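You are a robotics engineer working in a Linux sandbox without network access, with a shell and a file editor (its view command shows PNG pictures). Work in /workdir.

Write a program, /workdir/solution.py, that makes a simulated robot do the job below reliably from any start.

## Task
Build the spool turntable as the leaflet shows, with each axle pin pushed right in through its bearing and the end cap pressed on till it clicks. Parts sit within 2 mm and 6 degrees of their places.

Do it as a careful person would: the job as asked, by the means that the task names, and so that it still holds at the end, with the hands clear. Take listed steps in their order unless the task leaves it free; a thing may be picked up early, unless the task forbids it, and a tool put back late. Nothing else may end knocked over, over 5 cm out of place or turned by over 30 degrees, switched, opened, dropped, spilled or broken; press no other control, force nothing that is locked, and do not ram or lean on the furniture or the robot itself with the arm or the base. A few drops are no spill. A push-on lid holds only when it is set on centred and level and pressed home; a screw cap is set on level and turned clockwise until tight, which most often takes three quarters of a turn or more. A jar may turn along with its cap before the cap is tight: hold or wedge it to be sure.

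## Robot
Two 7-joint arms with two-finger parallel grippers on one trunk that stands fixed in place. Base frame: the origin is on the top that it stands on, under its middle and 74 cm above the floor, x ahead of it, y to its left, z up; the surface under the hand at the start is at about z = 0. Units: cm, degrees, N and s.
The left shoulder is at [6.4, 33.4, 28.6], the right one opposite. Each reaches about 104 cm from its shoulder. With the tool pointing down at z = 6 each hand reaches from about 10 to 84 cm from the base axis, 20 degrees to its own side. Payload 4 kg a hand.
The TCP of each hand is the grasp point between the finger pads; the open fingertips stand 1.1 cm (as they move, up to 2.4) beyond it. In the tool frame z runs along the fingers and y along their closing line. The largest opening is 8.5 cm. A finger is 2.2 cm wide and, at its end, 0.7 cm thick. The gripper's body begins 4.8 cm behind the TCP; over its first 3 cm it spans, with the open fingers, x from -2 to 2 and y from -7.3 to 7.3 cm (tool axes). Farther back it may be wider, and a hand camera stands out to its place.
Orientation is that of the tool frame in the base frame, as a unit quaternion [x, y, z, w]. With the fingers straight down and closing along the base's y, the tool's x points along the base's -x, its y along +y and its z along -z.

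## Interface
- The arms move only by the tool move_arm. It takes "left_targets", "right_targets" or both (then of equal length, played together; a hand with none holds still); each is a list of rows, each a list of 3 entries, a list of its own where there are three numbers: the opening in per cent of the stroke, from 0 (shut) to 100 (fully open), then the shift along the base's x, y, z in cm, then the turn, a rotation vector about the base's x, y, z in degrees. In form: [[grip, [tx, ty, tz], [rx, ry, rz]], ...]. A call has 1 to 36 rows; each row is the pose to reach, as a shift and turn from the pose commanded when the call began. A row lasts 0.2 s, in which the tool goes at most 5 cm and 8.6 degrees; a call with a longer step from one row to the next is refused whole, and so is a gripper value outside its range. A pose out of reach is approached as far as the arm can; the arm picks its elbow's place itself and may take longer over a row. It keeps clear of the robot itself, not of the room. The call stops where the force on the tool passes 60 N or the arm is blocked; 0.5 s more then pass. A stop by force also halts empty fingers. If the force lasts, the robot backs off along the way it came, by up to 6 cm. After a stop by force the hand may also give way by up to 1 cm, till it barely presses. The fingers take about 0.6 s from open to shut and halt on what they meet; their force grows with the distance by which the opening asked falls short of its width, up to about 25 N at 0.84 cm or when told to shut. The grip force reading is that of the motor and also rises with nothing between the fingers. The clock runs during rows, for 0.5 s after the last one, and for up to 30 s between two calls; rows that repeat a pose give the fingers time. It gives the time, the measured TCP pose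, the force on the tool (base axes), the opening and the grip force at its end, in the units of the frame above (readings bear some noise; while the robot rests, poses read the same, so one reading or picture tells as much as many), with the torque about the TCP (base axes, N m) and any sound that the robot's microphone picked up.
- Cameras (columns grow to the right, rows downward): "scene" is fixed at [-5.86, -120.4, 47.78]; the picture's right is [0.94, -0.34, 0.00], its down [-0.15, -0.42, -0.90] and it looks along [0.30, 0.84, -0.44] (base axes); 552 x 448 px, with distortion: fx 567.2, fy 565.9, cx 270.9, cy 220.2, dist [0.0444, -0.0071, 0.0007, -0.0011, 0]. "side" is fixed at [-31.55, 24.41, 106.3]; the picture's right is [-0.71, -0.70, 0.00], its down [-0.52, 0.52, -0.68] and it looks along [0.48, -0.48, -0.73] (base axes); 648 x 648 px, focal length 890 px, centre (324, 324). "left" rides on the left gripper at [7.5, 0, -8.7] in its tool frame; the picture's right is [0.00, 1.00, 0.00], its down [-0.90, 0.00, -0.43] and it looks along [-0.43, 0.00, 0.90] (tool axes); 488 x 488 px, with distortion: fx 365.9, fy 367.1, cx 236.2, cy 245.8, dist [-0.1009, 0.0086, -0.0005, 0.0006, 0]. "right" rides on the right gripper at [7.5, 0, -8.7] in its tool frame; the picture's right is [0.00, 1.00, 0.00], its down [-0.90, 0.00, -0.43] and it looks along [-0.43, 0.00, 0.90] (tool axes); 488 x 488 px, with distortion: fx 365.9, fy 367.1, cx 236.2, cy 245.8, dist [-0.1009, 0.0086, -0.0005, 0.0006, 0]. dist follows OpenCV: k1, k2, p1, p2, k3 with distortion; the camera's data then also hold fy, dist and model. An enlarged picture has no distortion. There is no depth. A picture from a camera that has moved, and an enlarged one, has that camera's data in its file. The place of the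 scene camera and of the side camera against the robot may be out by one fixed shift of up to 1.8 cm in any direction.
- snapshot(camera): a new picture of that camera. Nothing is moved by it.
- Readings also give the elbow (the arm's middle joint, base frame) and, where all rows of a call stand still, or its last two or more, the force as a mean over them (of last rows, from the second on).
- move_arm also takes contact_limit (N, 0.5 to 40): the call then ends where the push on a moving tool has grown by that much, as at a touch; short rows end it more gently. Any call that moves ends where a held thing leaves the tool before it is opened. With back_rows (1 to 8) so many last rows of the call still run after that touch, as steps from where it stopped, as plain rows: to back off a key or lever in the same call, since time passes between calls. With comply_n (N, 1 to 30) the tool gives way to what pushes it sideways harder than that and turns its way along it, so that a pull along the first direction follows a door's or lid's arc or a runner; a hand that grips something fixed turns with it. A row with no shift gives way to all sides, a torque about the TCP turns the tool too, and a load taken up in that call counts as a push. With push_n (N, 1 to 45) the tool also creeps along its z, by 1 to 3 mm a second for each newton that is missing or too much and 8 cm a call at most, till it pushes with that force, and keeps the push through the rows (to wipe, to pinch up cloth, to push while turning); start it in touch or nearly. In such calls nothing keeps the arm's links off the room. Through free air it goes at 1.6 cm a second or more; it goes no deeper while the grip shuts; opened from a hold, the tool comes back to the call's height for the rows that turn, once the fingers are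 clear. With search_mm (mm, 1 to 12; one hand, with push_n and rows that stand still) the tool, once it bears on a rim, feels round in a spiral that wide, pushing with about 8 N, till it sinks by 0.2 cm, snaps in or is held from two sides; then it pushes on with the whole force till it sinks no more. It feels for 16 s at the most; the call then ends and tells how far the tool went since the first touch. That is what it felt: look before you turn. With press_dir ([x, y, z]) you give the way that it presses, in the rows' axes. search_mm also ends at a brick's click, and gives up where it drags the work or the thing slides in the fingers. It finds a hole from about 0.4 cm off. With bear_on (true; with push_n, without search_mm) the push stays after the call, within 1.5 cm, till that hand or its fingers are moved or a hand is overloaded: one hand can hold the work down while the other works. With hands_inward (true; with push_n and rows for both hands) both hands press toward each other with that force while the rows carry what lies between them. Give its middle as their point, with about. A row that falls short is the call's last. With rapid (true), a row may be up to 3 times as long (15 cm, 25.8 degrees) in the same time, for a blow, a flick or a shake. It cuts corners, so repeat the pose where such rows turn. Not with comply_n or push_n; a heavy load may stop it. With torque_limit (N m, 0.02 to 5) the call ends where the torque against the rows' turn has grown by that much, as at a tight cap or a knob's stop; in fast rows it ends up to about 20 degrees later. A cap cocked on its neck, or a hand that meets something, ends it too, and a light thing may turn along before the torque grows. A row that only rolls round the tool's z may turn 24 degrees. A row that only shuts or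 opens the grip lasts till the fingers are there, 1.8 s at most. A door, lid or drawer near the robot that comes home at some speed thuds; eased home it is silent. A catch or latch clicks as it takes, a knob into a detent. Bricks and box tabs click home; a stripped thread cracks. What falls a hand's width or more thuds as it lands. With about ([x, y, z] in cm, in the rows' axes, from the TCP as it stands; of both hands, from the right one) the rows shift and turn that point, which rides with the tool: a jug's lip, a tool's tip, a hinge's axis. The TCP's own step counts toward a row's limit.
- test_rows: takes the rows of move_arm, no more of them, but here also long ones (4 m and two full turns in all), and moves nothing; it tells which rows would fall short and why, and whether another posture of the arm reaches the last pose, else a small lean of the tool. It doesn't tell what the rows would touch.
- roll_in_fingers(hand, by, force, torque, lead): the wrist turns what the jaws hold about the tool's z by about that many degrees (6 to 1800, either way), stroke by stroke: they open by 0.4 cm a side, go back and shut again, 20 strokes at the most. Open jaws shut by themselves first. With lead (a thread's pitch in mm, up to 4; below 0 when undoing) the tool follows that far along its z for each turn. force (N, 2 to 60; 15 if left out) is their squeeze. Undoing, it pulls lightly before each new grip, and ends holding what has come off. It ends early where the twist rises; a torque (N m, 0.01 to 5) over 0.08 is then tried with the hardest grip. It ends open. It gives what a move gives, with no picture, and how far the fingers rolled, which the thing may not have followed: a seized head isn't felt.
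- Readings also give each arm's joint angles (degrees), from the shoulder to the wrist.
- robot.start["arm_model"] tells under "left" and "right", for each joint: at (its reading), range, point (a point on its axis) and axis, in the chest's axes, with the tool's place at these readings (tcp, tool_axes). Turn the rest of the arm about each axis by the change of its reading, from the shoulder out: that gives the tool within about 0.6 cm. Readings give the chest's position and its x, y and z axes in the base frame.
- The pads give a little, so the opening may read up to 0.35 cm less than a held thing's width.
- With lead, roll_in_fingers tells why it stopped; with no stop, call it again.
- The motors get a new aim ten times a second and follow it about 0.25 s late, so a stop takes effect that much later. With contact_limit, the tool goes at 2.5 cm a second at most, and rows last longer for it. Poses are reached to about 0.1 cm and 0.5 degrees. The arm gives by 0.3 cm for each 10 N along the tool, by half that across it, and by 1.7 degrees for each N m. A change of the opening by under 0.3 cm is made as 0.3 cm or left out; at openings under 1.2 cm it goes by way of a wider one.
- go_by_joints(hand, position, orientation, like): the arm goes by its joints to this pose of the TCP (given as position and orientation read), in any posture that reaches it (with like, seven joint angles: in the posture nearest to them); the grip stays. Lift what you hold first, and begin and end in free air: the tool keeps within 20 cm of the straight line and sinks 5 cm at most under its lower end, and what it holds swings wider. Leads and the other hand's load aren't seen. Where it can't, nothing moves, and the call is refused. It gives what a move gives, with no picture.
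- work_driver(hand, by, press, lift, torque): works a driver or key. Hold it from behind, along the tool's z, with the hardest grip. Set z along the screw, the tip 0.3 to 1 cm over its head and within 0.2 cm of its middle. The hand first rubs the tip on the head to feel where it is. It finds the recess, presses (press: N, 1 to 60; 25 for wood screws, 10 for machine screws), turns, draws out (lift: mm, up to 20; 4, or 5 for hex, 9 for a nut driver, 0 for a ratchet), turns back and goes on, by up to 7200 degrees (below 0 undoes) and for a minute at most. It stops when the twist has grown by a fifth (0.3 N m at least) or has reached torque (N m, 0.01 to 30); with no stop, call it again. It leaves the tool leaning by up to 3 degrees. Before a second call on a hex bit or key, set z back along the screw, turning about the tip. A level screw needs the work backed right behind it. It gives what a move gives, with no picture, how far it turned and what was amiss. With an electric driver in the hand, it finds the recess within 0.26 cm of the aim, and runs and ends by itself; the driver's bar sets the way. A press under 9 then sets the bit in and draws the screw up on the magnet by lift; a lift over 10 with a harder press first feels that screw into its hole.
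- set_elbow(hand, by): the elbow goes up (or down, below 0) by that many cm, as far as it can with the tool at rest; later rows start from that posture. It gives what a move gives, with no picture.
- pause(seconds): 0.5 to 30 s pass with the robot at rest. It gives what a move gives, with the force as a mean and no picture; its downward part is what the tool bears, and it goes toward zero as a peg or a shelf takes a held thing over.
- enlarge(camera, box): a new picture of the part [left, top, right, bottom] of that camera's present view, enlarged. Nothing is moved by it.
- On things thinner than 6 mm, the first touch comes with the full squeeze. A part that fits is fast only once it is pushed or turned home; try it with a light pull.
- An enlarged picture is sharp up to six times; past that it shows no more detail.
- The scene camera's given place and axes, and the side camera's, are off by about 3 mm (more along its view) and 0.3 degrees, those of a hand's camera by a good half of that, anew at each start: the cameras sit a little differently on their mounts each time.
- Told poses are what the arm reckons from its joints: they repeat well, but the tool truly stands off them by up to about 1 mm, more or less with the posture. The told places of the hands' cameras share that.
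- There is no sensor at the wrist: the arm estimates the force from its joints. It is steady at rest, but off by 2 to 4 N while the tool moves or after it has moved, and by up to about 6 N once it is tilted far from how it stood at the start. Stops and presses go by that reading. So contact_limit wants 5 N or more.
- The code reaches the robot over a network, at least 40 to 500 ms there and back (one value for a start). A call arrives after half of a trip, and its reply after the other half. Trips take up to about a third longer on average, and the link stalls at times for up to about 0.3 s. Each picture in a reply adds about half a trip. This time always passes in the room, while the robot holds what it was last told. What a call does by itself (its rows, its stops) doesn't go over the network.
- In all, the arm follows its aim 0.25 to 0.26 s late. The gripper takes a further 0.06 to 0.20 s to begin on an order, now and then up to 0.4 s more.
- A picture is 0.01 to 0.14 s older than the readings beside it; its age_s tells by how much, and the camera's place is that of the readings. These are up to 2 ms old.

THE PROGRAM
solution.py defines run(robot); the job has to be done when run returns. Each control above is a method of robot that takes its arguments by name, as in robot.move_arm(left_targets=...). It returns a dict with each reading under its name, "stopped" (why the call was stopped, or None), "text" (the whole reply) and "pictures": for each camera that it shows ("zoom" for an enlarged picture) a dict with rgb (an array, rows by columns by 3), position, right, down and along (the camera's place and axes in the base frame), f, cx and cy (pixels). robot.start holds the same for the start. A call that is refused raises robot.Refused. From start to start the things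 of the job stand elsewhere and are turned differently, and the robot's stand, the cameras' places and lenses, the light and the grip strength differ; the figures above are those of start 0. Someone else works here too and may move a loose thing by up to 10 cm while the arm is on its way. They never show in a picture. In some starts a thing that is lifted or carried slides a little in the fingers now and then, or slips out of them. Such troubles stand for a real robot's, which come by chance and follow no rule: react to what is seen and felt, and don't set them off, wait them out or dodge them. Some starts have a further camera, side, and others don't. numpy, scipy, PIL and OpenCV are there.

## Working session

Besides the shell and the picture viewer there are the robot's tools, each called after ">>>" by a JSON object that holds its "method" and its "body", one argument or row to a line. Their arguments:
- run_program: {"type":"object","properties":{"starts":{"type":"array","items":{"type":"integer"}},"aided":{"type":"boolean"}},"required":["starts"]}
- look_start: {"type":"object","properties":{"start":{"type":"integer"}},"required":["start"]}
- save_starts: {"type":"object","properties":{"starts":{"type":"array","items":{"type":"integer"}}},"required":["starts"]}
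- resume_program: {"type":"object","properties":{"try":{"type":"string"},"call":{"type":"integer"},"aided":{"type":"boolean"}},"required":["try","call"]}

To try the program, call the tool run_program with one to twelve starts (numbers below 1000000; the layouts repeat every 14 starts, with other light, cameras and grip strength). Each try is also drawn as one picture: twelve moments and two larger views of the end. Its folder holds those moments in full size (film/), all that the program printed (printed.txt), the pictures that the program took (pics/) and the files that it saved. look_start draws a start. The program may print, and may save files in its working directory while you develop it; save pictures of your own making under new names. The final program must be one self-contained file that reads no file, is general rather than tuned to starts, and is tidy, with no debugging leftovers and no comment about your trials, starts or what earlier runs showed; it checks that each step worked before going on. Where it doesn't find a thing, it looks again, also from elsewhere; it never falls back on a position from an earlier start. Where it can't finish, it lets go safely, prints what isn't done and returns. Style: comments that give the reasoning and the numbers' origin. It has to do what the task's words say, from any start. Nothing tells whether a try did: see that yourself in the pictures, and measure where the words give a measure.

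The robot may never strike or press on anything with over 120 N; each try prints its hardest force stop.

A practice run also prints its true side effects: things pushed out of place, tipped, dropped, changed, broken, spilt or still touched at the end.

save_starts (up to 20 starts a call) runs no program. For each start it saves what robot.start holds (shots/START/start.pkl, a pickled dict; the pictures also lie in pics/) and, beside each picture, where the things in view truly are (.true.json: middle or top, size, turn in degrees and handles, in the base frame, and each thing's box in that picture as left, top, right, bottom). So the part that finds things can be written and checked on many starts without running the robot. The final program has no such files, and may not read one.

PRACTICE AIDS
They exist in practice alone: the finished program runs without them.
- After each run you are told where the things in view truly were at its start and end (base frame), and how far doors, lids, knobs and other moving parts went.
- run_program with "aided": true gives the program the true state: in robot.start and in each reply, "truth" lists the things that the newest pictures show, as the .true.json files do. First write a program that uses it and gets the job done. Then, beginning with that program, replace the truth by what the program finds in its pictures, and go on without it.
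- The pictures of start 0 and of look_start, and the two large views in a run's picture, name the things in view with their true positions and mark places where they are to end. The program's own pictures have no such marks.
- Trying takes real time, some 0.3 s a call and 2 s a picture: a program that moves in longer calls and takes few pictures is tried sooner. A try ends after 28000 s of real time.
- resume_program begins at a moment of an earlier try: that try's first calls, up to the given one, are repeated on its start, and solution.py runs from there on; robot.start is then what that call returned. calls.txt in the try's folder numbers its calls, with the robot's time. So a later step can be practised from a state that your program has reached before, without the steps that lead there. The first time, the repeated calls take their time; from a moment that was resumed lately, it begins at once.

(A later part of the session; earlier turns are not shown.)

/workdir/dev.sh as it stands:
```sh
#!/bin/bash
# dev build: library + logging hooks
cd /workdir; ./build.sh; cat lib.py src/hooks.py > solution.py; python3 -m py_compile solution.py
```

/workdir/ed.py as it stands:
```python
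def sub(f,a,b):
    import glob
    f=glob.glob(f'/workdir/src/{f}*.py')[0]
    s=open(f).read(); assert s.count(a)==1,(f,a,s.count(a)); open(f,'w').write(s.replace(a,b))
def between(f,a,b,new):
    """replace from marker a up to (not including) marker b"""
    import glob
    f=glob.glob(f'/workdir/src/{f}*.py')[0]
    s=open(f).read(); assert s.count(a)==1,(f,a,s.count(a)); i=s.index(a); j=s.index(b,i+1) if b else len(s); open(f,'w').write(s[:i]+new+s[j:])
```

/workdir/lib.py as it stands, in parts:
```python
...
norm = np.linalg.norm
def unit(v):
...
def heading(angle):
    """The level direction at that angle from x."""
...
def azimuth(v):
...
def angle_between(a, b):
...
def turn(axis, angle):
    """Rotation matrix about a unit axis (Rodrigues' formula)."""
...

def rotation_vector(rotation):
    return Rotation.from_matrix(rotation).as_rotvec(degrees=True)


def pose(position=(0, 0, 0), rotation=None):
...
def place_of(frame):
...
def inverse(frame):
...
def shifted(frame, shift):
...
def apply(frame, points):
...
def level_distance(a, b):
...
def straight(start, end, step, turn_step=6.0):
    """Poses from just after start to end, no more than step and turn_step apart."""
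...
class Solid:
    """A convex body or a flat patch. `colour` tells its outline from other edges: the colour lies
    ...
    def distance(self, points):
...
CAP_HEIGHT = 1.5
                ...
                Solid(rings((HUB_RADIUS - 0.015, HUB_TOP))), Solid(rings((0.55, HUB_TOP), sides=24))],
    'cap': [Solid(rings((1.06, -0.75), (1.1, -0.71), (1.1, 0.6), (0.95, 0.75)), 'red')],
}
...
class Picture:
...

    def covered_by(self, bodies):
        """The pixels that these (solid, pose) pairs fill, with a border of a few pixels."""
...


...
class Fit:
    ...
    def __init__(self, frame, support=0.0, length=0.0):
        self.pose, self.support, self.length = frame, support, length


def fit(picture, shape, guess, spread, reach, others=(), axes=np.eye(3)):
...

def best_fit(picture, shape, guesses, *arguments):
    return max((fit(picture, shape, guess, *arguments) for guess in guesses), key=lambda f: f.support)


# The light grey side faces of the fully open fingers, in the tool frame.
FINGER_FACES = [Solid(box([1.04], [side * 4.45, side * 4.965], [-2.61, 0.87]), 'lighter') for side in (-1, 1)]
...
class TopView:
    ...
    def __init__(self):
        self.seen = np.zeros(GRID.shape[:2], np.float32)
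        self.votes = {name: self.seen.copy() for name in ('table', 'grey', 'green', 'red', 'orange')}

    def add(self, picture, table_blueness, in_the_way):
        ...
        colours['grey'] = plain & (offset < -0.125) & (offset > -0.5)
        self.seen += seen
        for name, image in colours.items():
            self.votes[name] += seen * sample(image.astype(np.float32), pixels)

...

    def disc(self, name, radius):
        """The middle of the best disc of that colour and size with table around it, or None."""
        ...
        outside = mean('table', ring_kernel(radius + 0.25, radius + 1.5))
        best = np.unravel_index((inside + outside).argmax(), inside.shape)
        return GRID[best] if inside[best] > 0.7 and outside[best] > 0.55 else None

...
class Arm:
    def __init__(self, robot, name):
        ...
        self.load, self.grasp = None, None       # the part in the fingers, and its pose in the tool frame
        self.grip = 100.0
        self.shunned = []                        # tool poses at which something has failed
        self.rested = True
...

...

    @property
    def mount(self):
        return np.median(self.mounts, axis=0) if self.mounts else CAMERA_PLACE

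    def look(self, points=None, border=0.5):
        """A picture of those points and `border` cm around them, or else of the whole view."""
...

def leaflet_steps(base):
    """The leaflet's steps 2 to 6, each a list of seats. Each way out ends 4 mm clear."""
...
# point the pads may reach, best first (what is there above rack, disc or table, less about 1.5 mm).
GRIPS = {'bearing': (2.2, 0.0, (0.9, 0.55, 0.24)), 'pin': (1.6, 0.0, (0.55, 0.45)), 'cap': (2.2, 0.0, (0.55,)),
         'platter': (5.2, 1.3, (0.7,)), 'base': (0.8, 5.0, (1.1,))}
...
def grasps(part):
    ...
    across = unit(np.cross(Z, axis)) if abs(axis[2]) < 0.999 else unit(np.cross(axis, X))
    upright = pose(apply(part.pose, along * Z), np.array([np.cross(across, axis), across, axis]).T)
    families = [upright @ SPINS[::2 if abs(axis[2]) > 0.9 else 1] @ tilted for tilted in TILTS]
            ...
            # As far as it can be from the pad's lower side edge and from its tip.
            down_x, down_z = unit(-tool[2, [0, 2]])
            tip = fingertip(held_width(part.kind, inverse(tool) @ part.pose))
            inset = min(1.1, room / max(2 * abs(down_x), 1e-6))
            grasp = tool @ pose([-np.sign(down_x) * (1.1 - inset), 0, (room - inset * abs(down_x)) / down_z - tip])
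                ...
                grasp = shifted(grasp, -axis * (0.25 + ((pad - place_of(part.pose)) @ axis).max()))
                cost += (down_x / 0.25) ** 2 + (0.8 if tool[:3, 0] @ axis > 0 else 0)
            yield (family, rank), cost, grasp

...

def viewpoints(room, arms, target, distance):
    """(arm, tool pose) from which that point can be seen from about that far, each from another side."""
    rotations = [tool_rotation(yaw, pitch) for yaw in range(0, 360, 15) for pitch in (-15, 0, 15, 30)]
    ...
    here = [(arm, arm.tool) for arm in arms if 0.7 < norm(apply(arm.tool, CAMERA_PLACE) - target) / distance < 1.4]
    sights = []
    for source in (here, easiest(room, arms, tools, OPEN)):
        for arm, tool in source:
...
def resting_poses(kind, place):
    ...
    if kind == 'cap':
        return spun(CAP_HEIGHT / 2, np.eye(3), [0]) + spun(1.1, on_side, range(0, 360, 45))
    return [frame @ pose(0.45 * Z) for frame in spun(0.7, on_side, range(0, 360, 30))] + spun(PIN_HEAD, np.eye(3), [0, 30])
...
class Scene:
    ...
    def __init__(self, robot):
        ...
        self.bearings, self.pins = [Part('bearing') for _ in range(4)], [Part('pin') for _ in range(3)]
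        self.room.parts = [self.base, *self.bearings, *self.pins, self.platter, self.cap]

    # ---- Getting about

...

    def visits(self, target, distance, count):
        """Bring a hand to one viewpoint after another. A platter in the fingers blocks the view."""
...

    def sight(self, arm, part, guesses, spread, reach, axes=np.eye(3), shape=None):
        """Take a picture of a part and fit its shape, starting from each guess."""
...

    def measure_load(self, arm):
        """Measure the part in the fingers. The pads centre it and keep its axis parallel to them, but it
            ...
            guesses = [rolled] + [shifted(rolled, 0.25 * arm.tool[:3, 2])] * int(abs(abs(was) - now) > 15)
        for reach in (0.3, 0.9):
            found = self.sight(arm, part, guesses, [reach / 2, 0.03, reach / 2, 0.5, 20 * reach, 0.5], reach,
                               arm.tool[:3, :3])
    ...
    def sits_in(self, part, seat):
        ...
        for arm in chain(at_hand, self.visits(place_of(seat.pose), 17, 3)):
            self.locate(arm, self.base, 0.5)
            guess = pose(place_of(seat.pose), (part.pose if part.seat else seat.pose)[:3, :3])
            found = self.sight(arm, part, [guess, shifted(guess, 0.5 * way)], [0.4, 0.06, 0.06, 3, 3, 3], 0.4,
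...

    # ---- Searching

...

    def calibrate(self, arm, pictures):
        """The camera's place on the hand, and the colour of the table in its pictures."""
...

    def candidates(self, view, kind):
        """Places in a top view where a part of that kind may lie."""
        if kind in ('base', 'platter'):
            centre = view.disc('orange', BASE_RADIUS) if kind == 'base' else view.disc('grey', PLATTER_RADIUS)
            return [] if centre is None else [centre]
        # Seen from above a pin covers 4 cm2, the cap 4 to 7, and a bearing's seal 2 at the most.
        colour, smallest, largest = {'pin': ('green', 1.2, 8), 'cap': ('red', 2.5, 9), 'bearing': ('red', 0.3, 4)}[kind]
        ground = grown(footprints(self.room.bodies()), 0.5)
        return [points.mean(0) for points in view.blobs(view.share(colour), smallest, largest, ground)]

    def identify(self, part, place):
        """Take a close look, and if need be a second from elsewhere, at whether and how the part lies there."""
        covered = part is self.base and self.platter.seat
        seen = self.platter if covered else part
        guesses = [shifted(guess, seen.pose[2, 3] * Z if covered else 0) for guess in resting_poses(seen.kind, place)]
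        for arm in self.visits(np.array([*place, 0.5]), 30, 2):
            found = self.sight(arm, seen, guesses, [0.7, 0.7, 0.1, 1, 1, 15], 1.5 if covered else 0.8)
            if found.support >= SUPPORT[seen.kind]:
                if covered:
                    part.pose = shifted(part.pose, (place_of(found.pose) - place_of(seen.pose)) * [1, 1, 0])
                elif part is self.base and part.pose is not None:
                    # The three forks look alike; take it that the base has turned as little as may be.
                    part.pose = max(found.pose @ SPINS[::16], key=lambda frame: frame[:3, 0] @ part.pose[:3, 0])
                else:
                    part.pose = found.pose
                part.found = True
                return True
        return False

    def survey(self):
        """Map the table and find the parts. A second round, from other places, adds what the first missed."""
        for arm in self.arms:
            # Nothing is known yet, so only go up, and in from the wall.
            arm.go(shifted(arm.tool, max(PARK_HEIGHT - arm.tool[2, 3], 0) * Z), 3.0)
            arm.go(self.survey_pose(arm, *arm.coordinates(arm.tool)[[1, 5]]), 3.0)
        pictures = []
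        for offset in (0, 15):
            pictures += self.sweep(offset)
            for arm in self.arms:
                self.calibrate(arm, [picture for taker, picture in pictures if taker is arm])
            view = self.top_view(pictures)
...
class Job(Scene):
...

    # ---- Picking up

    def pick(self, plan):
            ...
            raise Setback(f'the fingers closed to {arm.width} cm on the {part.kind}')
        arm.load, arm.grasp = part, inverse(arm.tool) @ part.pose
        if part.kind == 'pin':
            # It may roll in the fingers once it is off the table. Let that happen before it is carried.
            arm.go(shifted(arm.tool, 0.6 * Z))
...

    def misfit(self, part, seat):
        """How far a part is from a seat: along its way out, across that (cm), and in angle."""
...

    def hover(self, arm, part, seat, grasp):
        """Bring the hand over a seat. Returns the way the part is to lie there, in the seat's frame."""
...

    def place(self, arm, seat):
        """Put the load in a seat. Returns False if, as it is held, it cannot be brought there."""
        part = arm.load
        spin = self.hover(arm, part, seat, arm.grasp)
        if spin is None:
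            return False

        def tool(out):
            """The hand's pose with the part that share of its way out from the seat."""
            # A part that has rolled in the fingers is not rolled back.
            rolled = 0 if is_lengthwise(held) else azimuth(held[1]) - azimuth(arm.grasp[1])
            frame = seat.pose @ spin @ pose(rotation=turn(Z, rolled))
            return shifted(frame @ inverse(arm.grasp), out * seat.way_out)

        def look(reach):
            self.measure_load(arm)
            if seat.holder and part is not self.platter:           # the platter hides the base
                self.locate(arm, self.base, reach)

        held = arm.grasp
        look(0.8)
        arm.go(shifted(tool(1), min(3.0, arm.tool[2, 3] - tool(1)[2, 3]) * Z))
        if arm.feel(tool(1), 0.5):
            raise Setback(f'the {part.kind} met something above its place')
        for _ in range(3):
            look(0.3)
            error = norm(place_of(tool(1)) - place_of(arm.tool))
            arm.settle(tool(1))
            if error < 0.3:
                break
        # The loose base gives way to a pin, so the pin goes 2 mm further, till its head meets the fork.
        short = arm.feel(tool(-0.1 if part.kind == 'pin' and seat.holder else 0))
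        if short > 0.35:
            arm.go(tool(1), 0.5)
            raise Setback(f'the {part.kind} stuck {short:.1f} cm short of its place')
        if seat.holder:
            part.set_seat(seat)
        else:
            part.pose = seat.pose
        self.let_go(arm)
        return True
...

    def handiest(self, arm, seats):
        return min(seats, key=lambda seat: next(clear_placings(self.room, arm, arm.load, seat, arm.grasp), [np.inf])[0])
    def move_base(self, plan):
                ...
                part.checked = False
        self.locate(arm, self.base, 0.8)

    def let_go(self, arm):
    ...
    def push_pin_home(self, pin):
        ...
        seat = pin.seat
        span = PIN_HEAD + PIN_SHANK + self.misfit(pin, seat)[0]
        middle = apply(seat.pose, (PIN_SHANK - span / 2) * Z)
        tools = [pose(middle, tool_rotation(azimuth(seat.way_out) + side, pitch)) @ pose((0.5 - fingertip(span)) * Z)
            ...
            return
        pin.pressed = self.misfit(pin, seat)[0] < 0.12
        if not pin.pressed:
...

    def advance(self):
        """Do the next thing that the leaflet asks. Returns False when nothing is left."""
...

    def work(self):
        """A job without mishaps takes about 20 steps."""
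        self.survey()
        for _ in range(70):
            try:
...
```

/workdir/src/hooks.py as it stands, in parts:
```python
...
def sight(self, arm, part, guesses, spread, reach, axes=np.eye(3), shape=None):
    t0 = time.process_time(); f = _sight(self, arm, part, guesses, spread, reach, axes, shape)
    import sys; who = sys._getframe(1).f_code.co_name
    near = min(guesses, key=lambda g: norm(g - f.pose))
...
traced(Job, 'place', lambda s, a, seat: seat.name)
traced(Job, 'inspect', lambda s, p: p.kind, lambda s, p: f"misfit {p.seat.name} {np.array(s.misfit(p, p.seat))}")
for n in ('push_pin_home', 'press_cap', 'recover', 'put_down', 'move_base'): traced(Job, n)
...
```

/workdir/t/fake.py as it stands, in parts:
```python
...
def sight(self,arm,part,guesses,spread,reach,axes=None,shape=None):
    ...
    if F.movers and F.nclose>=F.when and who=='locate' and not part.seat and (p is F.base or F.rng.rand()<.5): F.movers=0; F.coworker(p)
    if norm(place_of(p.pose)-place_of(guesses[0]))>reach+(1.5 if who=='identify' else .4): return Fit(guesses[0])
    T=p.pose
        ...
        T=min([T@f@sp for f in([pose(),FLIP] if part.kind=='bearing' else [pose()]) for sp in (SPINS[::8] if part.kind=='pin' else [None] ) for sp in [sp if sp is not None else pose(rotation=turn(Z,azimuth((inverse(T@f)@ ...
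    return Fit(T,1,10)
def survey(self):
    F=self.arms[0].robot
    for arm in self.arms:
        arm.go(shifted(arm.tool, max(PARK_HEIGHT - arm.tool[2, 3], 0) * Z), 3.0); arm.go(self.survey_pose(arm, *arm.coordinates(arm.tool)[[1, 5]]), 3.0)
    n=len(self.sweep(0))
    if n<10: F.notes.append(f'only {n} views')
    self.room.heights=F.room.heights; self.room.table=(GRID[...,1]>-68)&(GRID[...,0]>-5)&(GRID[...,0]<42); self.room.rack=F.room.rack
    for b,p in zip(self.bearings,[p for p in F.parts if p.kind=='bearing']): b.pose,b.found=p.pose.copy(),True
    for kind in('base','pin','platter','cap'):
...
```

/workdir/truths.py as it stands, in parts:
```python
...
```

View /workdir/pics/m.png

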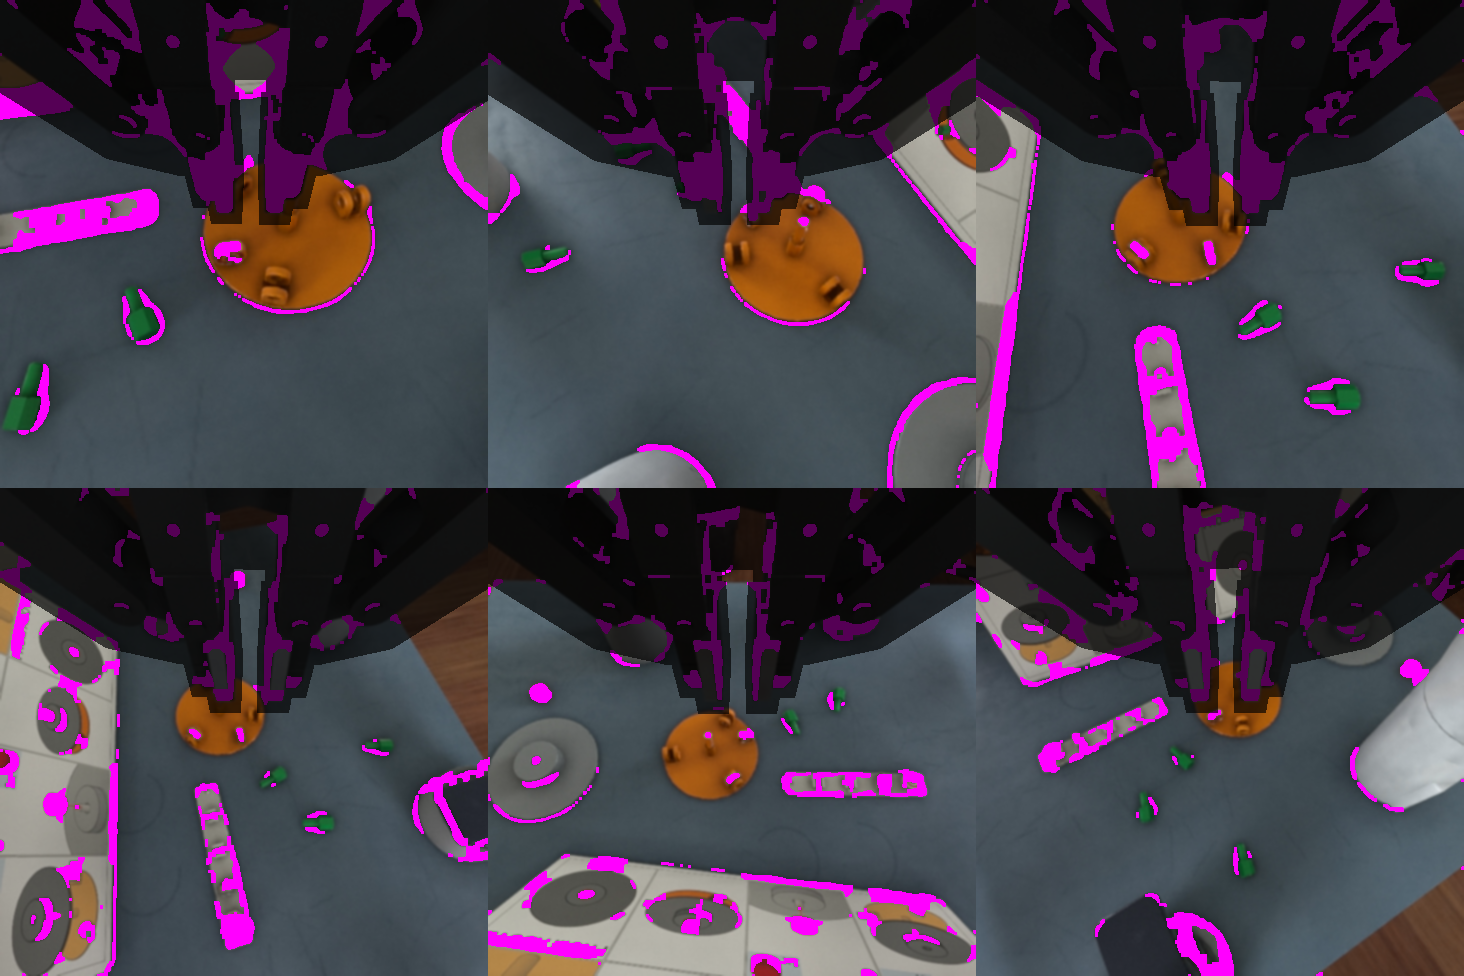

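```bash
cd /workdir && cat > /tmp/e2.py <<'EOF'
from ed import *
sub(1, '''def rotation_vector(rotation):''', '''def axes_along(way):
    """Three axes, as columns, of which the first points that way."""
    side = unit(np.cross(way, [1, 2, 3]))
    return np.array([unit(way), side, np.cross(unit(way), side)]).T


def rotation_vector(rotation):''')
sub(2, """(0.95, 0.75)), 'red')],""", """(0.95, 0.75)), 'red'), Solid(rings((0.42, -0.75), sides=24))],""")
# vision
sub(3, '''    def covered_by(self, bodies):''', '''    def glints(self):
        """Spots a fifth lighter than the 3 cm around them, in any channel: that is how bare steel shows."""
        size = 2 * int(1.6 * self.focal / self.eye[2]) + 1
        around = cv2.medianBlur(np.clip(self.rgb, 0, 255).astype(np.uint8), size)
        lighter = ((self.rgb + 10) / (around + 10.0)).max(2) > 1.2
        spots = lighter & (self.colour('orange') < 0.5) & (self.colour('green') < 0.5)
        return cv2.morphologyEx(spots.astype(np.uint8), cv2.MORPH_CLOSE, np.ones((7, 7), np.uint8))

    def covered_by(self, bodies):''')
sub(3, '''        self.pose, self.support, self.length = frame, support, length
''', '''        self.pose, self.support, self.length = frame, support, length
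        self.score = (support - 0.4) * length if length else -np.inf       # up to 0.4 can match by chance
''')
sub(3, '''def best_fit(picture, shape, guesses, *arguments):
    return max((fit(picture, shape, guess, *arguments) for guess in guesses), key=lambda f: f.support)


''', '')
# map
sub(4, "for name in ('table', 'grey', 'green', 'red', 'orange')}", "for name in ('table', 'grey', 'green', 'red', 'orange', 'steel')}")
sub(4, "        self.seen += seen\n", "        colours['steel'] = picture.glints()\n        self.seen += seen\n")
between(4, "    def disc(self, name, radius):", "        best = np.unravel", '''    def disc(self, name, radius, ground):
        """The middle of the best disc of that colour and size with table or known `ground` around it, or None."""
        def mean(share, kernel):
            def spread(image):
                return cv2.filter2D(image, -1, kernel / kernel.sum(), borderType=cv2.BORDER_CONSTANT)
            seen = spread(np.minimum(self.seen, 1))
            return np.where(seen > 0.4, spread(share * (self.seen > 0)) / np.maximum(seen, 0.4), 0)
        inside = mean(self.share(name), ring_kernel(radius - 2.5, radius - 0.25))
        outside = mean(np.maximum(self.share('table'), ground), ring_kernel(radius + 0.25, radius + 1.5))
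''')
# arm
sub(5, '''        self.grip = 100.0
        self.shunned''', '''        self.taken_from, self.mishaps = None, 0  # where that part lay, and how often placing it has failed
        self.grip = 100.0
        self.shunned''')
sub(5, '''    def look(self, points=None, border=0.5):''', '''    @property
    def eye(self):
        return apply(self.tool, self.mount)

    def look(self, points=None, border=0.5):''')
# plan
sub(6, '''def leaflet_steps(base):''', '''def misfit(part, seat):
    """How far a part is from a seat: along its way out, across that (cm), and in angle."""
    offset, way = place_of(part.pose) - place_of(seat.pose), unit(seat.way_out)
    angle = angle_between(part.pose[:3, 2], seat.pose[:3, 2])
    return offset @ way, norm(np.cross(offset, way)), min(angle, 180 - angle) if part.kind == 'bearing' else angle


def is_in(part, seat):
    """The task's 2 mm and 6 degrees, plus the error of measuring. A pin holds once its tip is in the bearing."""
    along, across, angle = misfit(part, seat)
    return -0.4 < along < (1.2 if part.kind == 'pin' else 0.3) and across < 0.3 and angle < 10


def leaflet_steps(base):''')
sub(6, "'bearing': (2.2, 0.0, (0.9, 0.55, 0.24))", "'bearing': (2.2, 0.0, (0.9, 0.55, 0.24, 0.12))")
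sub(6, """            down_x, down_z = unit(-tool[2, [0, 2]])
""", """            down_x, down_z = unit((down @ tool[:3, :3])[[0, 2]])
""")
sub(6, """    upright = pose(apply(part.pose, along * Z)""", """    down = -np.sign(axis[2]) * axis if abs(axis[2]) > 0.7 else -Z
    upright = pose(apply(part.pose, along * Z)""")
sub(6, """            tip = fingertip(held_width(part.kind, inverse(tool) @ part.pose))
""", """            if down_z < 0.5:
                break
            tip = fingertip(held_width(part.kind, inverse(tool) @ part.pose))
""")
sub(6, """                cost += (down_x / 0.25) ** 2 + (0.8 if tool[:3, 0] @ axis > 0 else 0)
""", """                # Leaning toward the tip lifts the pads' edge off the head. From the tip's side the camera sees the base.
                cost += (down_x / (0.12 if tool[:3, 2] @ axis > 0 else 0.25)) ** 2 + (0.3 if tool[:3, 0] @ axis < 0 else 0)
""")
sub(6, '''def viewpoints(room, arms, target, distance):
    """(arm, tool pose) from which that point can be seen from about that far, each from another side."""''',
'''def viewpoints(room, arms, target, distance, sights=()):
    """(arm, tool pose) from which that point can be seen from about that far, each along a new line of sight."""''')
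sub(6, "    sights = []\n", "    sights = list(sights)\n")
sub(6, "        return spun(CAP_HEIGHT / 2, np.eye(3), [0]) + spun(1.1, on_side, range(0, 360, 45))",
 "        return spun(0.75, np.eye(3), [0]) + spun(1.1, on_side, range(0, 360, 45)) + spun(0.75, FLIP[:3, :3], [0])")
sub(6, "spun(0.75, np.eye(3), [0]) + spun(1.1, on_side, range(0, 360, 45)) + spun(0.75,", "spun(CAP_HEIGHT / 2, np.eye(3), [0]) + spun(1.1, on_side, range(0, 360, 45)) + spun(\n            CAP_HEIGHT / 2,")
# scene
between(7, "    def visits(self, target, distance, count):", "    def measure_load(self, arm):", '''    def visits(self, target, distance, count, arms=None, sights=()):
        """Bring a hand to one viewpoint after another. A platter in the fingers blocks the view."""
        arms = [arm for arm in arms or self.arms if arm.load is not self.platter]
        ways = islice(viewpoints(self.room, arms, target, distance, sights), count + 3)
        return islice((arm for arm, tool in ways if self.travel(arm, tool)), count)

    # ---- Parts whose places are about known

    def sight(self, arm, part, guesses, spread, reach, axes=np.eye(3)):
        """Take a picture of a part and fit its shape, starting from each guess."""
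        shape = SHAPES[part.kind]
        picture = arm.look(np.vstack([apply(guess, solid.corners) for guess in guesses for solid in shape]), reach + 0.3)
        others = self.room.robot + self.room.bodies(without=[part])
        return max((fit(picture, shape, guess, spread, reach, others, axes) for guess in guesses),
                   key=lambda found: found.score)

    def locate(self, arm, part, reach):
        """Measure a part that rests within `reach` of where it was. Its height is known from what it
        rests on, to within the 1 mm by which the hand's pose may be off. Returns False if the hand
        hides too much of it to tell."""
        covered = part is self.base and self.platter.seat
        seen = self.platter if covered else part
        lean = 3.0 if part.kind == 'bearing' else 0.3
        found = self.sight(arm, seen, [seen.pose], [reach, reach, 0.06, lean, lean, 8 * reach], reach)
        if part is self.base and found.length < 20:
            return False
        if found.support < SUPPORT[seen.kind]:
            part.found = False
            raise Setback(f'the {part.kind} is not where it was')
        part.pose = shifted(part.pose, (place_of(found.pose) - place_of(seen.pose)) * [1, 1, 0]) if covered else found.pose
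        return True

    def locate_base(self, arm):
        """Measure the base with this hand, so that the errors of the arm cancel. Returns False if
        the hand had to leave its place for that."""
        if self.locate(arm, self.base, 0.8):
            return True
        if any(self.locate(arm, self.base, 0.8) for _ in self.visits(place_of(self.base.pose), 24, 2, [arm])):
            return False
        raise Setback('the base is hidden')

''')
between(7, "        for reach in (0.3, 0.9):\n            found = self.sight(arm, part, guesses, [reach / 2", "    # ---- Searching", '''        if part is self.cap:
            guesses.append(part.pose @ FLIP)             # it is nearly alike at both ends
        swivelled = [pose(place_of(part.pose), turn(arm.tool[:3, 1], angle) @ guesses[0][:3, :3]) for angle in (-30, 30)]
        for reach, starts in ((0.3, guesses), (0.9, guesses + swivelled)):
            found = self.sight(arm, part, starts, [reach / 2, 0.03, reach / 2, 0.5, 20 * reach, 0.5], reach,
                               arm.tool[:3, :3])
            if found.support >= SUPPORT[part.kind]:
                part.pose, arm.grasp = found.pose, inverse(arm.tool) @ found.pose
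                return
        raise Setback(f'the {part.kind} in the fingers is unclear')

    def inspect(self, part):
        """Look at a part in its seat, which leaves it little freedom except along its way out."""
        seat = part.seat
        at_hand = [arm for arm in self.arms if level_distance(place_of(arm.tool), place_of(seat.pose)) < 4 and arm.tool[2, 3] < 15]
        for arm in chain(at_hand, self.visits(place_of(seat.pose), 17, 3)):
            if self.locate(arm, self.base, 0.8):
                guesses = [pose(place_of(seat.pose) + out * unit(seat.way_out), part.pose[:3, :3]) for out in (0, 0.5, 1)]
                found = self.sight(arm, part, guesses, [0.4, 0.06, 0.06, 3, 3, 3], 0.4, axes_along(seat.way_out))
                if found.support >= max(SUPPORT[part.kind] - 0.1, 0.5):
                    part.pose = found.pose
                    part.checked = is_in(part, seat)
                    if part.checked:
                        return
        part.set_seat(None)
        part.found = False
        raise Setback(f'the {part.kind} is not in its place')

''')
between(7, "    # ---- Searching", "    def calibrate(self, arm, pictures):", '''    # ---- The first look round

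    def sweep(self, offset):
        """Bring the hands to views from all over the table, with their bearings changed by `offset`."""
        for arm in self.arms:
            for bearing, spin in SURVEY[arm.name][::-1 if arm.name == 'left' else 1]:
                if not arm.load and self.travel(arm, self.survey_pose(arm, bearing + offset, spin)):
                    yield arm

''')
between(7, "    def candidates(self, view, kind):", None, '''    def candidates(self, view, kind):
        """Places in a top view where a part of that kind may lie."""
        ground = grown(footprints(self.room.bodies()), 0.5)
        if kind in ('base', 'platter'):
            centre = view.disc(*{'base': ('orange', BASE_RADIUS), 'platter': ('grey', PLATTER_RADIUS)}[kind], ground)
            return [] if centre is None else [centre]
        # Seen from above a pin covers 4 cm2, the cap 3 to 7, and a bearing 1.5 to 4, not all of it bright.
        colour, smallest, largest = {'pin': ('green', 1.2, 8), 'cap': ('red', 2, 10), 'bearing': ('steel', 0.4, 7)}[kind]
        return [points.mean(0) for points in view.blobs(view.share(colour), smallest, largest, ground)]

    def identify(self, part, place):
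        """Take a close look, and if need be a second from elsewhere, at whether and how the part lies on the table there."""
        for arm in self.visits(np.array([*place, 0.5]), 30, 2):
            found = self.sight(arm, part, resting_poses(part.kind, place), [0.7, 0.7, 0.1, 1, 1, 15], 0.8)
            if found.support >= SUPPORT[part.kind]:
                if part is self.base and part.pose is not None:
                    # The three forks look alike; take it that the base has turned as little as may be.
                    found.pose = max(found.pose @ SPINS[::16], key=lambda frame: frame[:3, 0] @ part.pose[:3, 0])
                part.pose, part.found = found.pose, True
                return True
        return False

    def chart(self, bodies):
        """Whatever the survey showed on the table, other than these bodies, becomes an obstacle."""
        self.explained += bodies
        # Slanted views smear a thing by up to 2 cm beyond its foot.
        self.room.table, heights = self.overview.obstacles(grown(footprints(self.explained), 2.0))
        self.room.heights = cv2.dilate(heights, ring_kernel(0, 0.75))

    def survey(self):
        """Map the table and find the parts. A second round, from other places, adds what the first missed."""
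        for arm in self.arms:
            # Nothing is known yet, so only go up, and in from the wall.
            arm.go(shifted(arm.tool, max(PARK_HEIGHT - arm.tool[2, 3], 0) * Z), 3.0)
            arm.go(self.survey_pose(arm, *arm.coordinates(arm.tool)[[1, 5]]), 3.0)
        pictures = []
        for offset in (0, 15):
            pictures += [(arm, arm.look()) for arm in self.sweep(offset)]
            for arm in self.arms:
                self.calibrate(arm, [picture for taker, picture in pictures if taker is arm])
            view = TopView()
            for arm, picture in pictures:
                view.add(picture, arm.table_blueness, self.room.robot)
            rack = view.rack()
            places = {kind: self.candidates(view, kind) for kind in ('base', 'pin', 'platter', 'cap')}
            if rack is not None and len(places['pin']) >= 3 and all(places.values()):
                break
        if rack is not None:
            self.room.rack = [(solid, rack) for solid in RACK]
            frames = [pose([x, 0, 1.5], np.array([Y, Z, X]).T) for x in RACK_SLOTS] + [pose([RACK_PEG, 0, 1.6])]
            for bearing, frame in zip(self.bearings, frames):
                bearing.pose, bearing.found = rack @ frame, True
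        self.overview = view
        self.chart(self.room.rack + self.room.robot + [
            (Solid(rings((norm(PART_POINTS[kind][:, :2], axis=1).max(), 0))), pose([*place, 0]))
            for kind in places for place in places[kind][:3 if kind == 'pin' else 1]])
        for kind in places:
            for place in places[kind]:
                missing = [part for part in self.room.parts if part.kind == kind and not part.found]
                if missing:
                    self.identify(missing[0], place)

    # ---- Parts that someone has moved, or that have fallen

    def outlooks(self, part):
        """(arm, places where the part may be) for view after view: first round its last place, then everywhere."""
        last = np.zeros(2) if part.pose is None else part.pose[:2, 3]
        nearby = [] if part.pose is None else [self.visits(np.array([*last, 0]), distance, 3) for distance in (30, 45)]
        for arm in chain(*nearby, self.sweep(0), self.sweep(15)):
            if not arm.load and arm.grip < 100:
                arm.open_to(OPEN)
            # Hide the things that look like the part.
            rivals = [body for other in self.room.parts if other.kind in ('bearing', 'pin', 'cap') for body in other.bodies()]
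            if part.kind == 'bearing':
                rivals += self.room.rack + [(POST[1], self.base.pose)] * self.base.found
            view = TopView()
            view.add(arm.look(), arm.table_blueness, self.room.robot + rivals * (part.kind not in ('base', 'platter')))
            places = [place for place in self.candidates(view, part.kind) if self.room.table[cell_of(place)]]
            yield arm, sorted(places, key=lambda place: norm(place - last))[:3]

    def landings(self, kind, eye, place):
        """Poses in which a part that is seen toward that place may lie, on the table or on what stands there."""
        ray = np.linspace(eye, [*place, 0.5], 150)
        landed = ray[:, 2] < 0.501
        for solid, frame in self.room.bodies():
            if solid.radius > HUB_RADIUS and kind != 'platter':
                landed |= solid.distance(apply(inverse(frame), ray)) < 0.5
        point = ray[landed.argmax()]
        frames = [shifted(frame, (point[2] - 0.5) * Z) for frame in resting_poses(kind, point)]
        if kind == 'platter':           # it may lean on the base
            middle = ray[np.argmax(ray[:, 2] < 3)]
            frames += [pose(middle, turn(heading(angle), lean)) for angle in range(0, 360, 45) for lean in (12, 30)]
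        return frames

    def triangulate(self, part, seats):
        """The pose of a part that may lie anywhere and anyhow. One view gives the line on which it
        lies, and a second, from another side, how far along that line."""
        for count, (arm, places) in enumerate(self.outlooks(part)):
            eye = arm.eye
            choices = [self.landings(part.kind, eye, place) for place in places]
            if count < 3 and part.pose is not None:
                choices += [[part.pose], self.landings(part.kind, eye, part.pose[:2, 3])]
                choices += [[seat.pose] for seat in seats if level_distance(place_of(seat.pose), place_of(part.pose)) < 3]
            leads = [self.sight(arm, part, guesses, [1.5, 0.6, 0.6, 12, 12, 12], 1.2 if part is self.platter else 0.7,
                                axes_along(place_of(guesses[0]) - eye)) for guesses in choices]
            leads = [lead for lead in leads if lead.support > SUPPORT[part.kind] and not any(
                other.found and other is not part and other.kind == part.kind
                and norm(place_of(other.pose) - place_of(lead.pose)) < 1 for other in self.room.parts)]
            for lead in sorted(leads, key=lambda lead: -lead.score)[:2]:
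                sight = place_of(lead.pose) - eye
                for other in self.visits(place_of(lead.pose), 22, 2, sights=[sight]):
                    found = self.sight(other, part, [lead.pose] + [lead.pose @ FLIP] * (part is self.cap),
                                       [1.0, 0.1, 0.1, 8, 8, 8], 0.7, axes_along(sight))
                    if found.support > max(SUPPORT[part.kind], 0.6):
                        lowest = apply(found.pose, PART_POINTS[part.kind])[:, 2].min()
                        return shifted(found.pose, max(-lowest, 0) * Z)
        raise Failure(f'the {part.kind} cannot be found')

    def search(self, part, seats):
        """Find a lost part, which may also have fallen into one of these seats."""
        unseen = part.pose is None
        if part is not self.base:
            part.pose, part.found = self.triangulate(part, seats), True
            part.set_seat(next((seat for seat in seats if is_in(part, seat)), None))
        elif self.platter.seat:
            # The platter hides the base. If it is level and at its height, the base is under it.
            frame, part.found = self.triangulate(self.platter, []), True
            if abs(frame[2, 3] - self.platter.pose[2, 3]) < 0.4 and angle_between(frame[:3, 2], Z) < 4:
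                part.pose = shifted(part.pose, (place_of(frame) - place_of(self.platter.pose)) * [1, 1, 0])
            else:
                self.platter.set_seat(None)
                self.platter.pose = frame
        elif any(self.identify(part, place) for _, places in self.outlooks(part) for place in places):
            for other in self.room.parts:
                other.checked = False
        else:
            raise Failure('the base cannot be found')
        if unseen:
            self.chart(part.bodies())
''')
sub(7, """        self.room.parts = [self.base, *self.bearings, *self.pins, self.platter, self.cap]
""", """        self.room.parts = [self.base, *self.bearings, *self.pins, self.platter, self.cap]
        self.overview, self.explained = None, []
""")
# job
sub(8, """        arm.load, arm.grasp = part, inverse(arm.tool) @ part.pose
""", """        arm.load, arm.grasp = part, inverse(arm.tool) @ part.pose
        arm.taken_from, arm.mishaps = part.pose, 0
""")
between(8, "    def misfit(self, part, seat):", "    def hover(", "")
between(8, "    def place(self, arm, seat):", "    def handiest(", '''    def place(self, arm, seat):
        """Put the load in a seat. Returns False if, as it is held, it cannot be brought there."""
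        part = arm.load
        # The platter hides the base, which is therefore measured before the platter is taken.
        on_sight = seat.holder and part is not self.platter
        spin = self.hover(arm, part, seat, arm.grasp)
        if spin is not None and on_sight and not self.locate_base(arm):
            spin = self.hover(arm, part, seat, arm.grasp)
        if spin is None:
            return False
        held, planned = arm.grasp, seat.pose @ spin @ inverse(arm.grasp)

        def tool(out):
            """The hand's pose with the part that share of its way out from the seat."""
            # A part that has rolled in the fingers is not rolled back.
            rolled = 0 if is_lengthwise(held) else azimuth(held[1]) - azimuth(arm.grasp[1])
            result = seat.pose @ spin @ pose(rotation=turn(Z, rolled)) @ inverse(arm.grasp)
            if norm(rotation_vector(result[:3, :3] @ planned[:3, :3].T)) > 12:
                raise Setback(f'the {part.kind} has swivelled in the fingers')
            return shifted(result, out * seat.way_out)

        self.measure_load(arm)
        arm.go(shifted(tool(1), min(3.0, arm.tool[2, 3] - tool(1)[2, 3]) * Z))
        if arm.feel(tool(1), 0.5):
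            raise Setback(f'the {part.kind} met something above its place')
        for _ in range(3):
            self.measure_load(arm)
            if on_sight:
                self.locate(arm, self.base, 0.3)
            error = norm(place_of(tool(1)) - place_of(arm.tool))
            arm.settle(tool(1))
            if error < 0.3:
                break
        # The loose base gives way to a pin, so the pin goes 2 mm further. What it then lacks is pushed later.
        into_fork = part.kind == 'pin' and seat.holder
        short = arm.feel(tool(-0.1 if into_fork else 0))
        if short > (0.9 if into_fork else 0.35):
            arm.go(tool(1), 0.5)
            raise Setback(f'the {part.kind} stuck {short:.1f} cm short of its place')
        if seat.holder:
            part.set_seat(seat)
        else:
            part.pose = seat.pose
        self.let_go(arm)
        return True

    def put_down(self, arm):
        """Lay the load on the table, in whatever way the hand can."""
        part = arm.load
        places = list(islice(spare_places(self.room, self.arms, part, place_of(arm.tool)), 12))
        for place in places if arm.mishaps < 4 else []:
            seats = [Seat(part.kind, 'a spare place', frame, Z) for frame in resting_poses(part.kind, place)]
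            if self.place(arm, self.handiest(arm, seats)):
                return
        # Failing that, lower it as it is till it touches, and see afterwards how it lies.
        for place in places[:4]:
            if self.travel(arm, pose([*place, TRAVEL_HEIGHT], arm.tool[:3, :3])):
                break
        arm.feel(shifted(arm.tool, -arm.tool[2, 3] * Z))
        part.found = False
        self.let_go(arm)

''')
sub(8, "self.misfit(pin, seat)[0]\n        middle", "misfit(pin, seat)[0]\n        middle")
sub(8, "pin.pressed = self.misfit(pin, seat)", "pin.pressed = misfit(pin, seat)")
sub(8, """            self.locate(arm, self.base, 0.5)
            if arm.feel(self.base""", """            self.locate(arm, self.base, 0.8)
            if arm.feel(self.base""")
between(8, "    def advance(self):", "    def work(self):", '''    def transfer(self, plan):
        if plan.part is self.platter and plan.seat.holder:
            # The base is measured from the posture in which the platter will be set on.
            plan.arm.grip = 100.0
            self.hover(plan.arm, plan.part, plan.seat, plan.grasp)
            self.locate_base(plan.arm)
        self.pick(plan)
        if not self.place(plan.arm, plan.seat):
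            self.put_down(plan.arm)

    def advance(self):
        """Do the next thing that the leaflet asks. Returns False when nothing is left."""
        if not self.overview:
            self.survey()
        for part in self.room.parts:
            if not part.found:
                self.search(part, [seat for seat in self.next_seats() if seat.kind == part.kind and self.base.found])
        seats = self.next_seats()
        for arm in self.arms:
            if arm.load:
                # A platter is laid down after any mishap, since the base has to be measured anew.
                fitting = seats and seats[0].kind == arm.load.kind and arm.load is not self.platter and arm.mishaps < 3
                if not (fitting and self.place(arm, self.handiest(arm, seats))):
                    self.put_down(arm)
                return True
        if not self.platter.seat and self.platter.pose[2, 3] > 0.6:
            # It has fallen onto other parts, which it hides.
            plan = self.staging_plan(self.steps[3], np.inf)
            if not plan:
                raise Failure('no hand can take the fallen platter')
            self.transfer(plan)
            return True
        for part in self.room.parts:
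            if part.seat and not part.checked and not (self.platter.seat and part.kind in ('bearing', 'pin')):
                self.inspect(part)
            if part.seat and part.kind == 'pin' and (not part.pressed or misfit(part, part.seat)[0] > 0.2):
                self.push_pin_home(part)
                return True
        if seats:
            plan = self.choose(seats)
            (self.move_base if plan.part is self.base else self.transfer)(plan)
        elif not self.cap.pressed:
            self.press_cap()
        else:
            return False
        return True

    def recover(self):
        """Get the hands out of whatever they were doing, and note what they have lost."""
        for arm in self.arms:
            arm.wait(0.5)
            arm.mishaps += 1
            if arm.has_dropped():
                part, arm.load = arm.load, None
                part.found = False
                if level_distance(place_of(part.pose), place_of(arm.taken_from)) < 1:
                    part.pose = arm.taken_from
                if part is self.platter:
                    for other in self.room.parts:
                        other.checked = False
            if arm.tool[2, 3] < TRAVEL_HEIGHT - 1:
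                if not arm.load and arm.grip == 0:
                    arm.open_to(arm.width + SPARE)
                arm.command(straight(arm.tool, shifted(arm.tool, 3 * Z) if arm.load else backed_off(arm.tool, 3), 0.7))

''')
sub(8, """        self.survey()
        for _ in range(70):""", """        for _ in range(70):""")
between(8, "        for arm in self.arms:\n            with suppress(Setback):\n                if arm.load:\n                    self.put_down", "        for arm in self.arms:\n            with suppress(Setback):\n                self.park", '''        for arm in self.arms:
            for arm.mishaps in (0, 4):
                with suppress(Setback):
                    if arm.load:
                        self.put_down(arm)
''')
sub(8, """    # ---- Picking up
""", """    def next_seats(self):
        return next(filter(None, map(self.empty, self.steps)), [])

    # ---- Picking up
""")
sub('hooks', "def sight(self, arm, part, guesses, spread, reach, axes=np.eye(3), shape=None):", "def sight(self, arm, part, guesses, spread, reach, axes=np.eye(3)):")
sub('hooks', "reach, axes, shape)", "reach, axes)")
sub('hooks', "np.array(s.misfit(p, p.seat))", "np.array(misfit(p, p.seat))")
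sub('hooks', "who = sys._getframe(1).f_code.co_name", "who = sys._getframe(1).f_code.co_name.replace('<listcomp>', 'lead')")
EOF
python3 -c "import sys; sys.path.insert(0,'/workdir'); exec(open('/tmp/e2.py').read())" && ./dev.sh
python3 - <<'EOF'
import re
s=open('/workdir/t/fake.py').read()
s=s.replace("n=len(self.sweep(0))","self.overview=True; n=len(list(self.sweep(0)))").replace("return Fit(T,1,10)","return Fit(T,1,30)").replace("return Fit(guesses[0])","return Fit(guesses[0],0,30)")
open('/workdir/t/fake.py','w').write(s)
EOF
export OMP_NUM_THREADS=1 OPENBLAS_NUM_THREADS=1; time ./py t/fake.py -v 0 1 2 3 4 5 6 7 8 9 10 11 12 13 | cut -c1-300
```

```text
0 OK 17s t=556 piL0.4*(7,0>7,0) piR0.3(0,0>-0,-0)>-10,-0) baR0.1*[4, -95](8,0>8,0) piL0.0*(0,0>-0,-0) piR0.1(0,0>-0,0)>-0,0) piL0.0*(0,0>0,-0) piR0.3(0,0>0,30)>0,0) plR0.1(7,0>8,-0) caR0.1(8,0>8,0) ['FLIP [-49.  43. -98. 111.  43.  79.  32.]'] 
1 OK 9s t=358 piL0.0(-0,0>0,-0)>0,0) piL0.4(0,0>-0,0)>-0,-0) piL1.7(15,0>15,-0)>-10,-0) plR0.2(8,0>8,-0) caR0.2(7,0>8,-0)  
2 OK 9s t=380 piL0.0(0,0>-0,-0)>-0,-0) piL0.1(-0,0>0,-0)>0,-0) piL0.2(0,0>-0,-0)>-0,0) plR0.5(7,0>8,-0) caL0.5(15,0>15,-0)  
3 OK 20s t=450 baL0.1*[8, 70](-7,0>-8,0) piL0.0(0,0>-0,-0)>-0,-0) piL0.0*(0,0>-0,-0) piR0.4(0,0>-0,-0)>-10,0) baR0.1*[0, -70](8,0>8,0) piL0.0(0,0>-0,0)>-0,0) plR0.1(8,0>8,0) caR3.1(38,0>37,0)  
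4 OK 15s t=378 piL0.0(0,0>-0,-0)>-0,-0) piL0.1(0,0>-0,0)>0,0) baL0.0*[0, -70](-0,0>-0,-0) piL0.1(0,0>-0,-0)>-0,-0) plR1.1(23,0>22,0) caR2.1(30,0>30,0)  
5 OK 17s t=474 piR2.9(7,0>7,15!)>-10,-0) baR0.1*[4, 150](8,0>8,0) PIL1.6*(22,0>23,-0) piR0.2(0,0>-0,-0)>-10,-0) PIR3.1*(38,0>0,0) piR0.8(0,0>0,0)>30,0) plR0.1(8,0>7,0) caR0.0(0,0>-0,0)  
6 OK 14s t=442 piL0.1(0,0>-0,-0)>-0,-0) piL1.6(15,0>15,-0)>0,0) baL0.0*[0, -45](0,0>0,0) piR5.0*(30,0>30,0) piL0.0(-0,0>-0,0)>-0,-0) plR0.5(15,0>15,-0) caL0.1(0,0>-0,0)  
7 OK 9s t=378 piL0.0(0,0>-0,-0)>0,0) piL0.0(-0,0>-0,0)>-0,0) piL1.6(15,0>15,-0)>-10,-0) plR0.4(7,0>8,0) caL0.1(7,0>7,-0)  
8 OK 8s t=342 piL0.0(0,0>-0,-0)>-0,0) piL0.0(-0,0>-0,-0)>0,-0) piL0.3(0,0>0,0)>-0,0) plR0.4(8,0>8,0) caR0.9(15,0>15,0)  
9 OK 16s t=447 piL1.3(-7,0>-8,-0)>-10,0) baR0.1*[4, 120](7,0>8,-0) piL0.1(0,0>-0,-0)>-10,0) PIR3.3*(37,0>0,-0) piR0.3(0,0>-0,-0)>-10,-0) plR0.1(8,0>8,0) caR1.1(23,0>22,0)  
10 OK 19s t=473 baR0.3*[8, -70](15,0>15,0) piL1.4(-7,0>-7,0)>-0,-0) piL0.0*(0,0>-0,-0) piR0.6(-0,0>0,0)>-10,0) baR0.1*[0, -70](8,-0>8,-0) piL0.1(-0,0>0,-0)>-0,0) plR0.2(8,0>8,0) caR0.4(8,0>7,-0)  
11 OK 13s t=397 piL0.0(0,0>-0,-0)>-0,-0) piL0.4(7,0>7,-0)>0,0) baL0.0*[0, -70](-0,0>0,-0) piL0.0(0,0>-0,-0)>-0,-0) plR0.8(15,-0>15,0) caL0.1(-0,0>-0,0)  
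12 OK 16s t=400 piL0.0(-0,0>-0,-0)>0,-0) baL0.0*[4, 0](-0,0>0,0) piL0.0(0,0>0,-0)>-0,-0) piL0.4(7,0>7,-0)>-0,-0) plR0.7(15,0>15,0) caL1.4(23,0>22,-0)  
13 OK 17s t=463 piL0.0(0,0>-0,-0)>0,-0) baR0.6*[0, 95](23,0>22,-0) piL0.0(-0,0>0,0)>0,-0) PIR3.1*(37,0>-0,-0) piR1.8(8,0>8,0)>-10,0) plR0.5(15,0>15,0) caR2.0(30,0>30,-0)  
real	1m44.068s
user	3m16.374s
sys	0m0.324s
```

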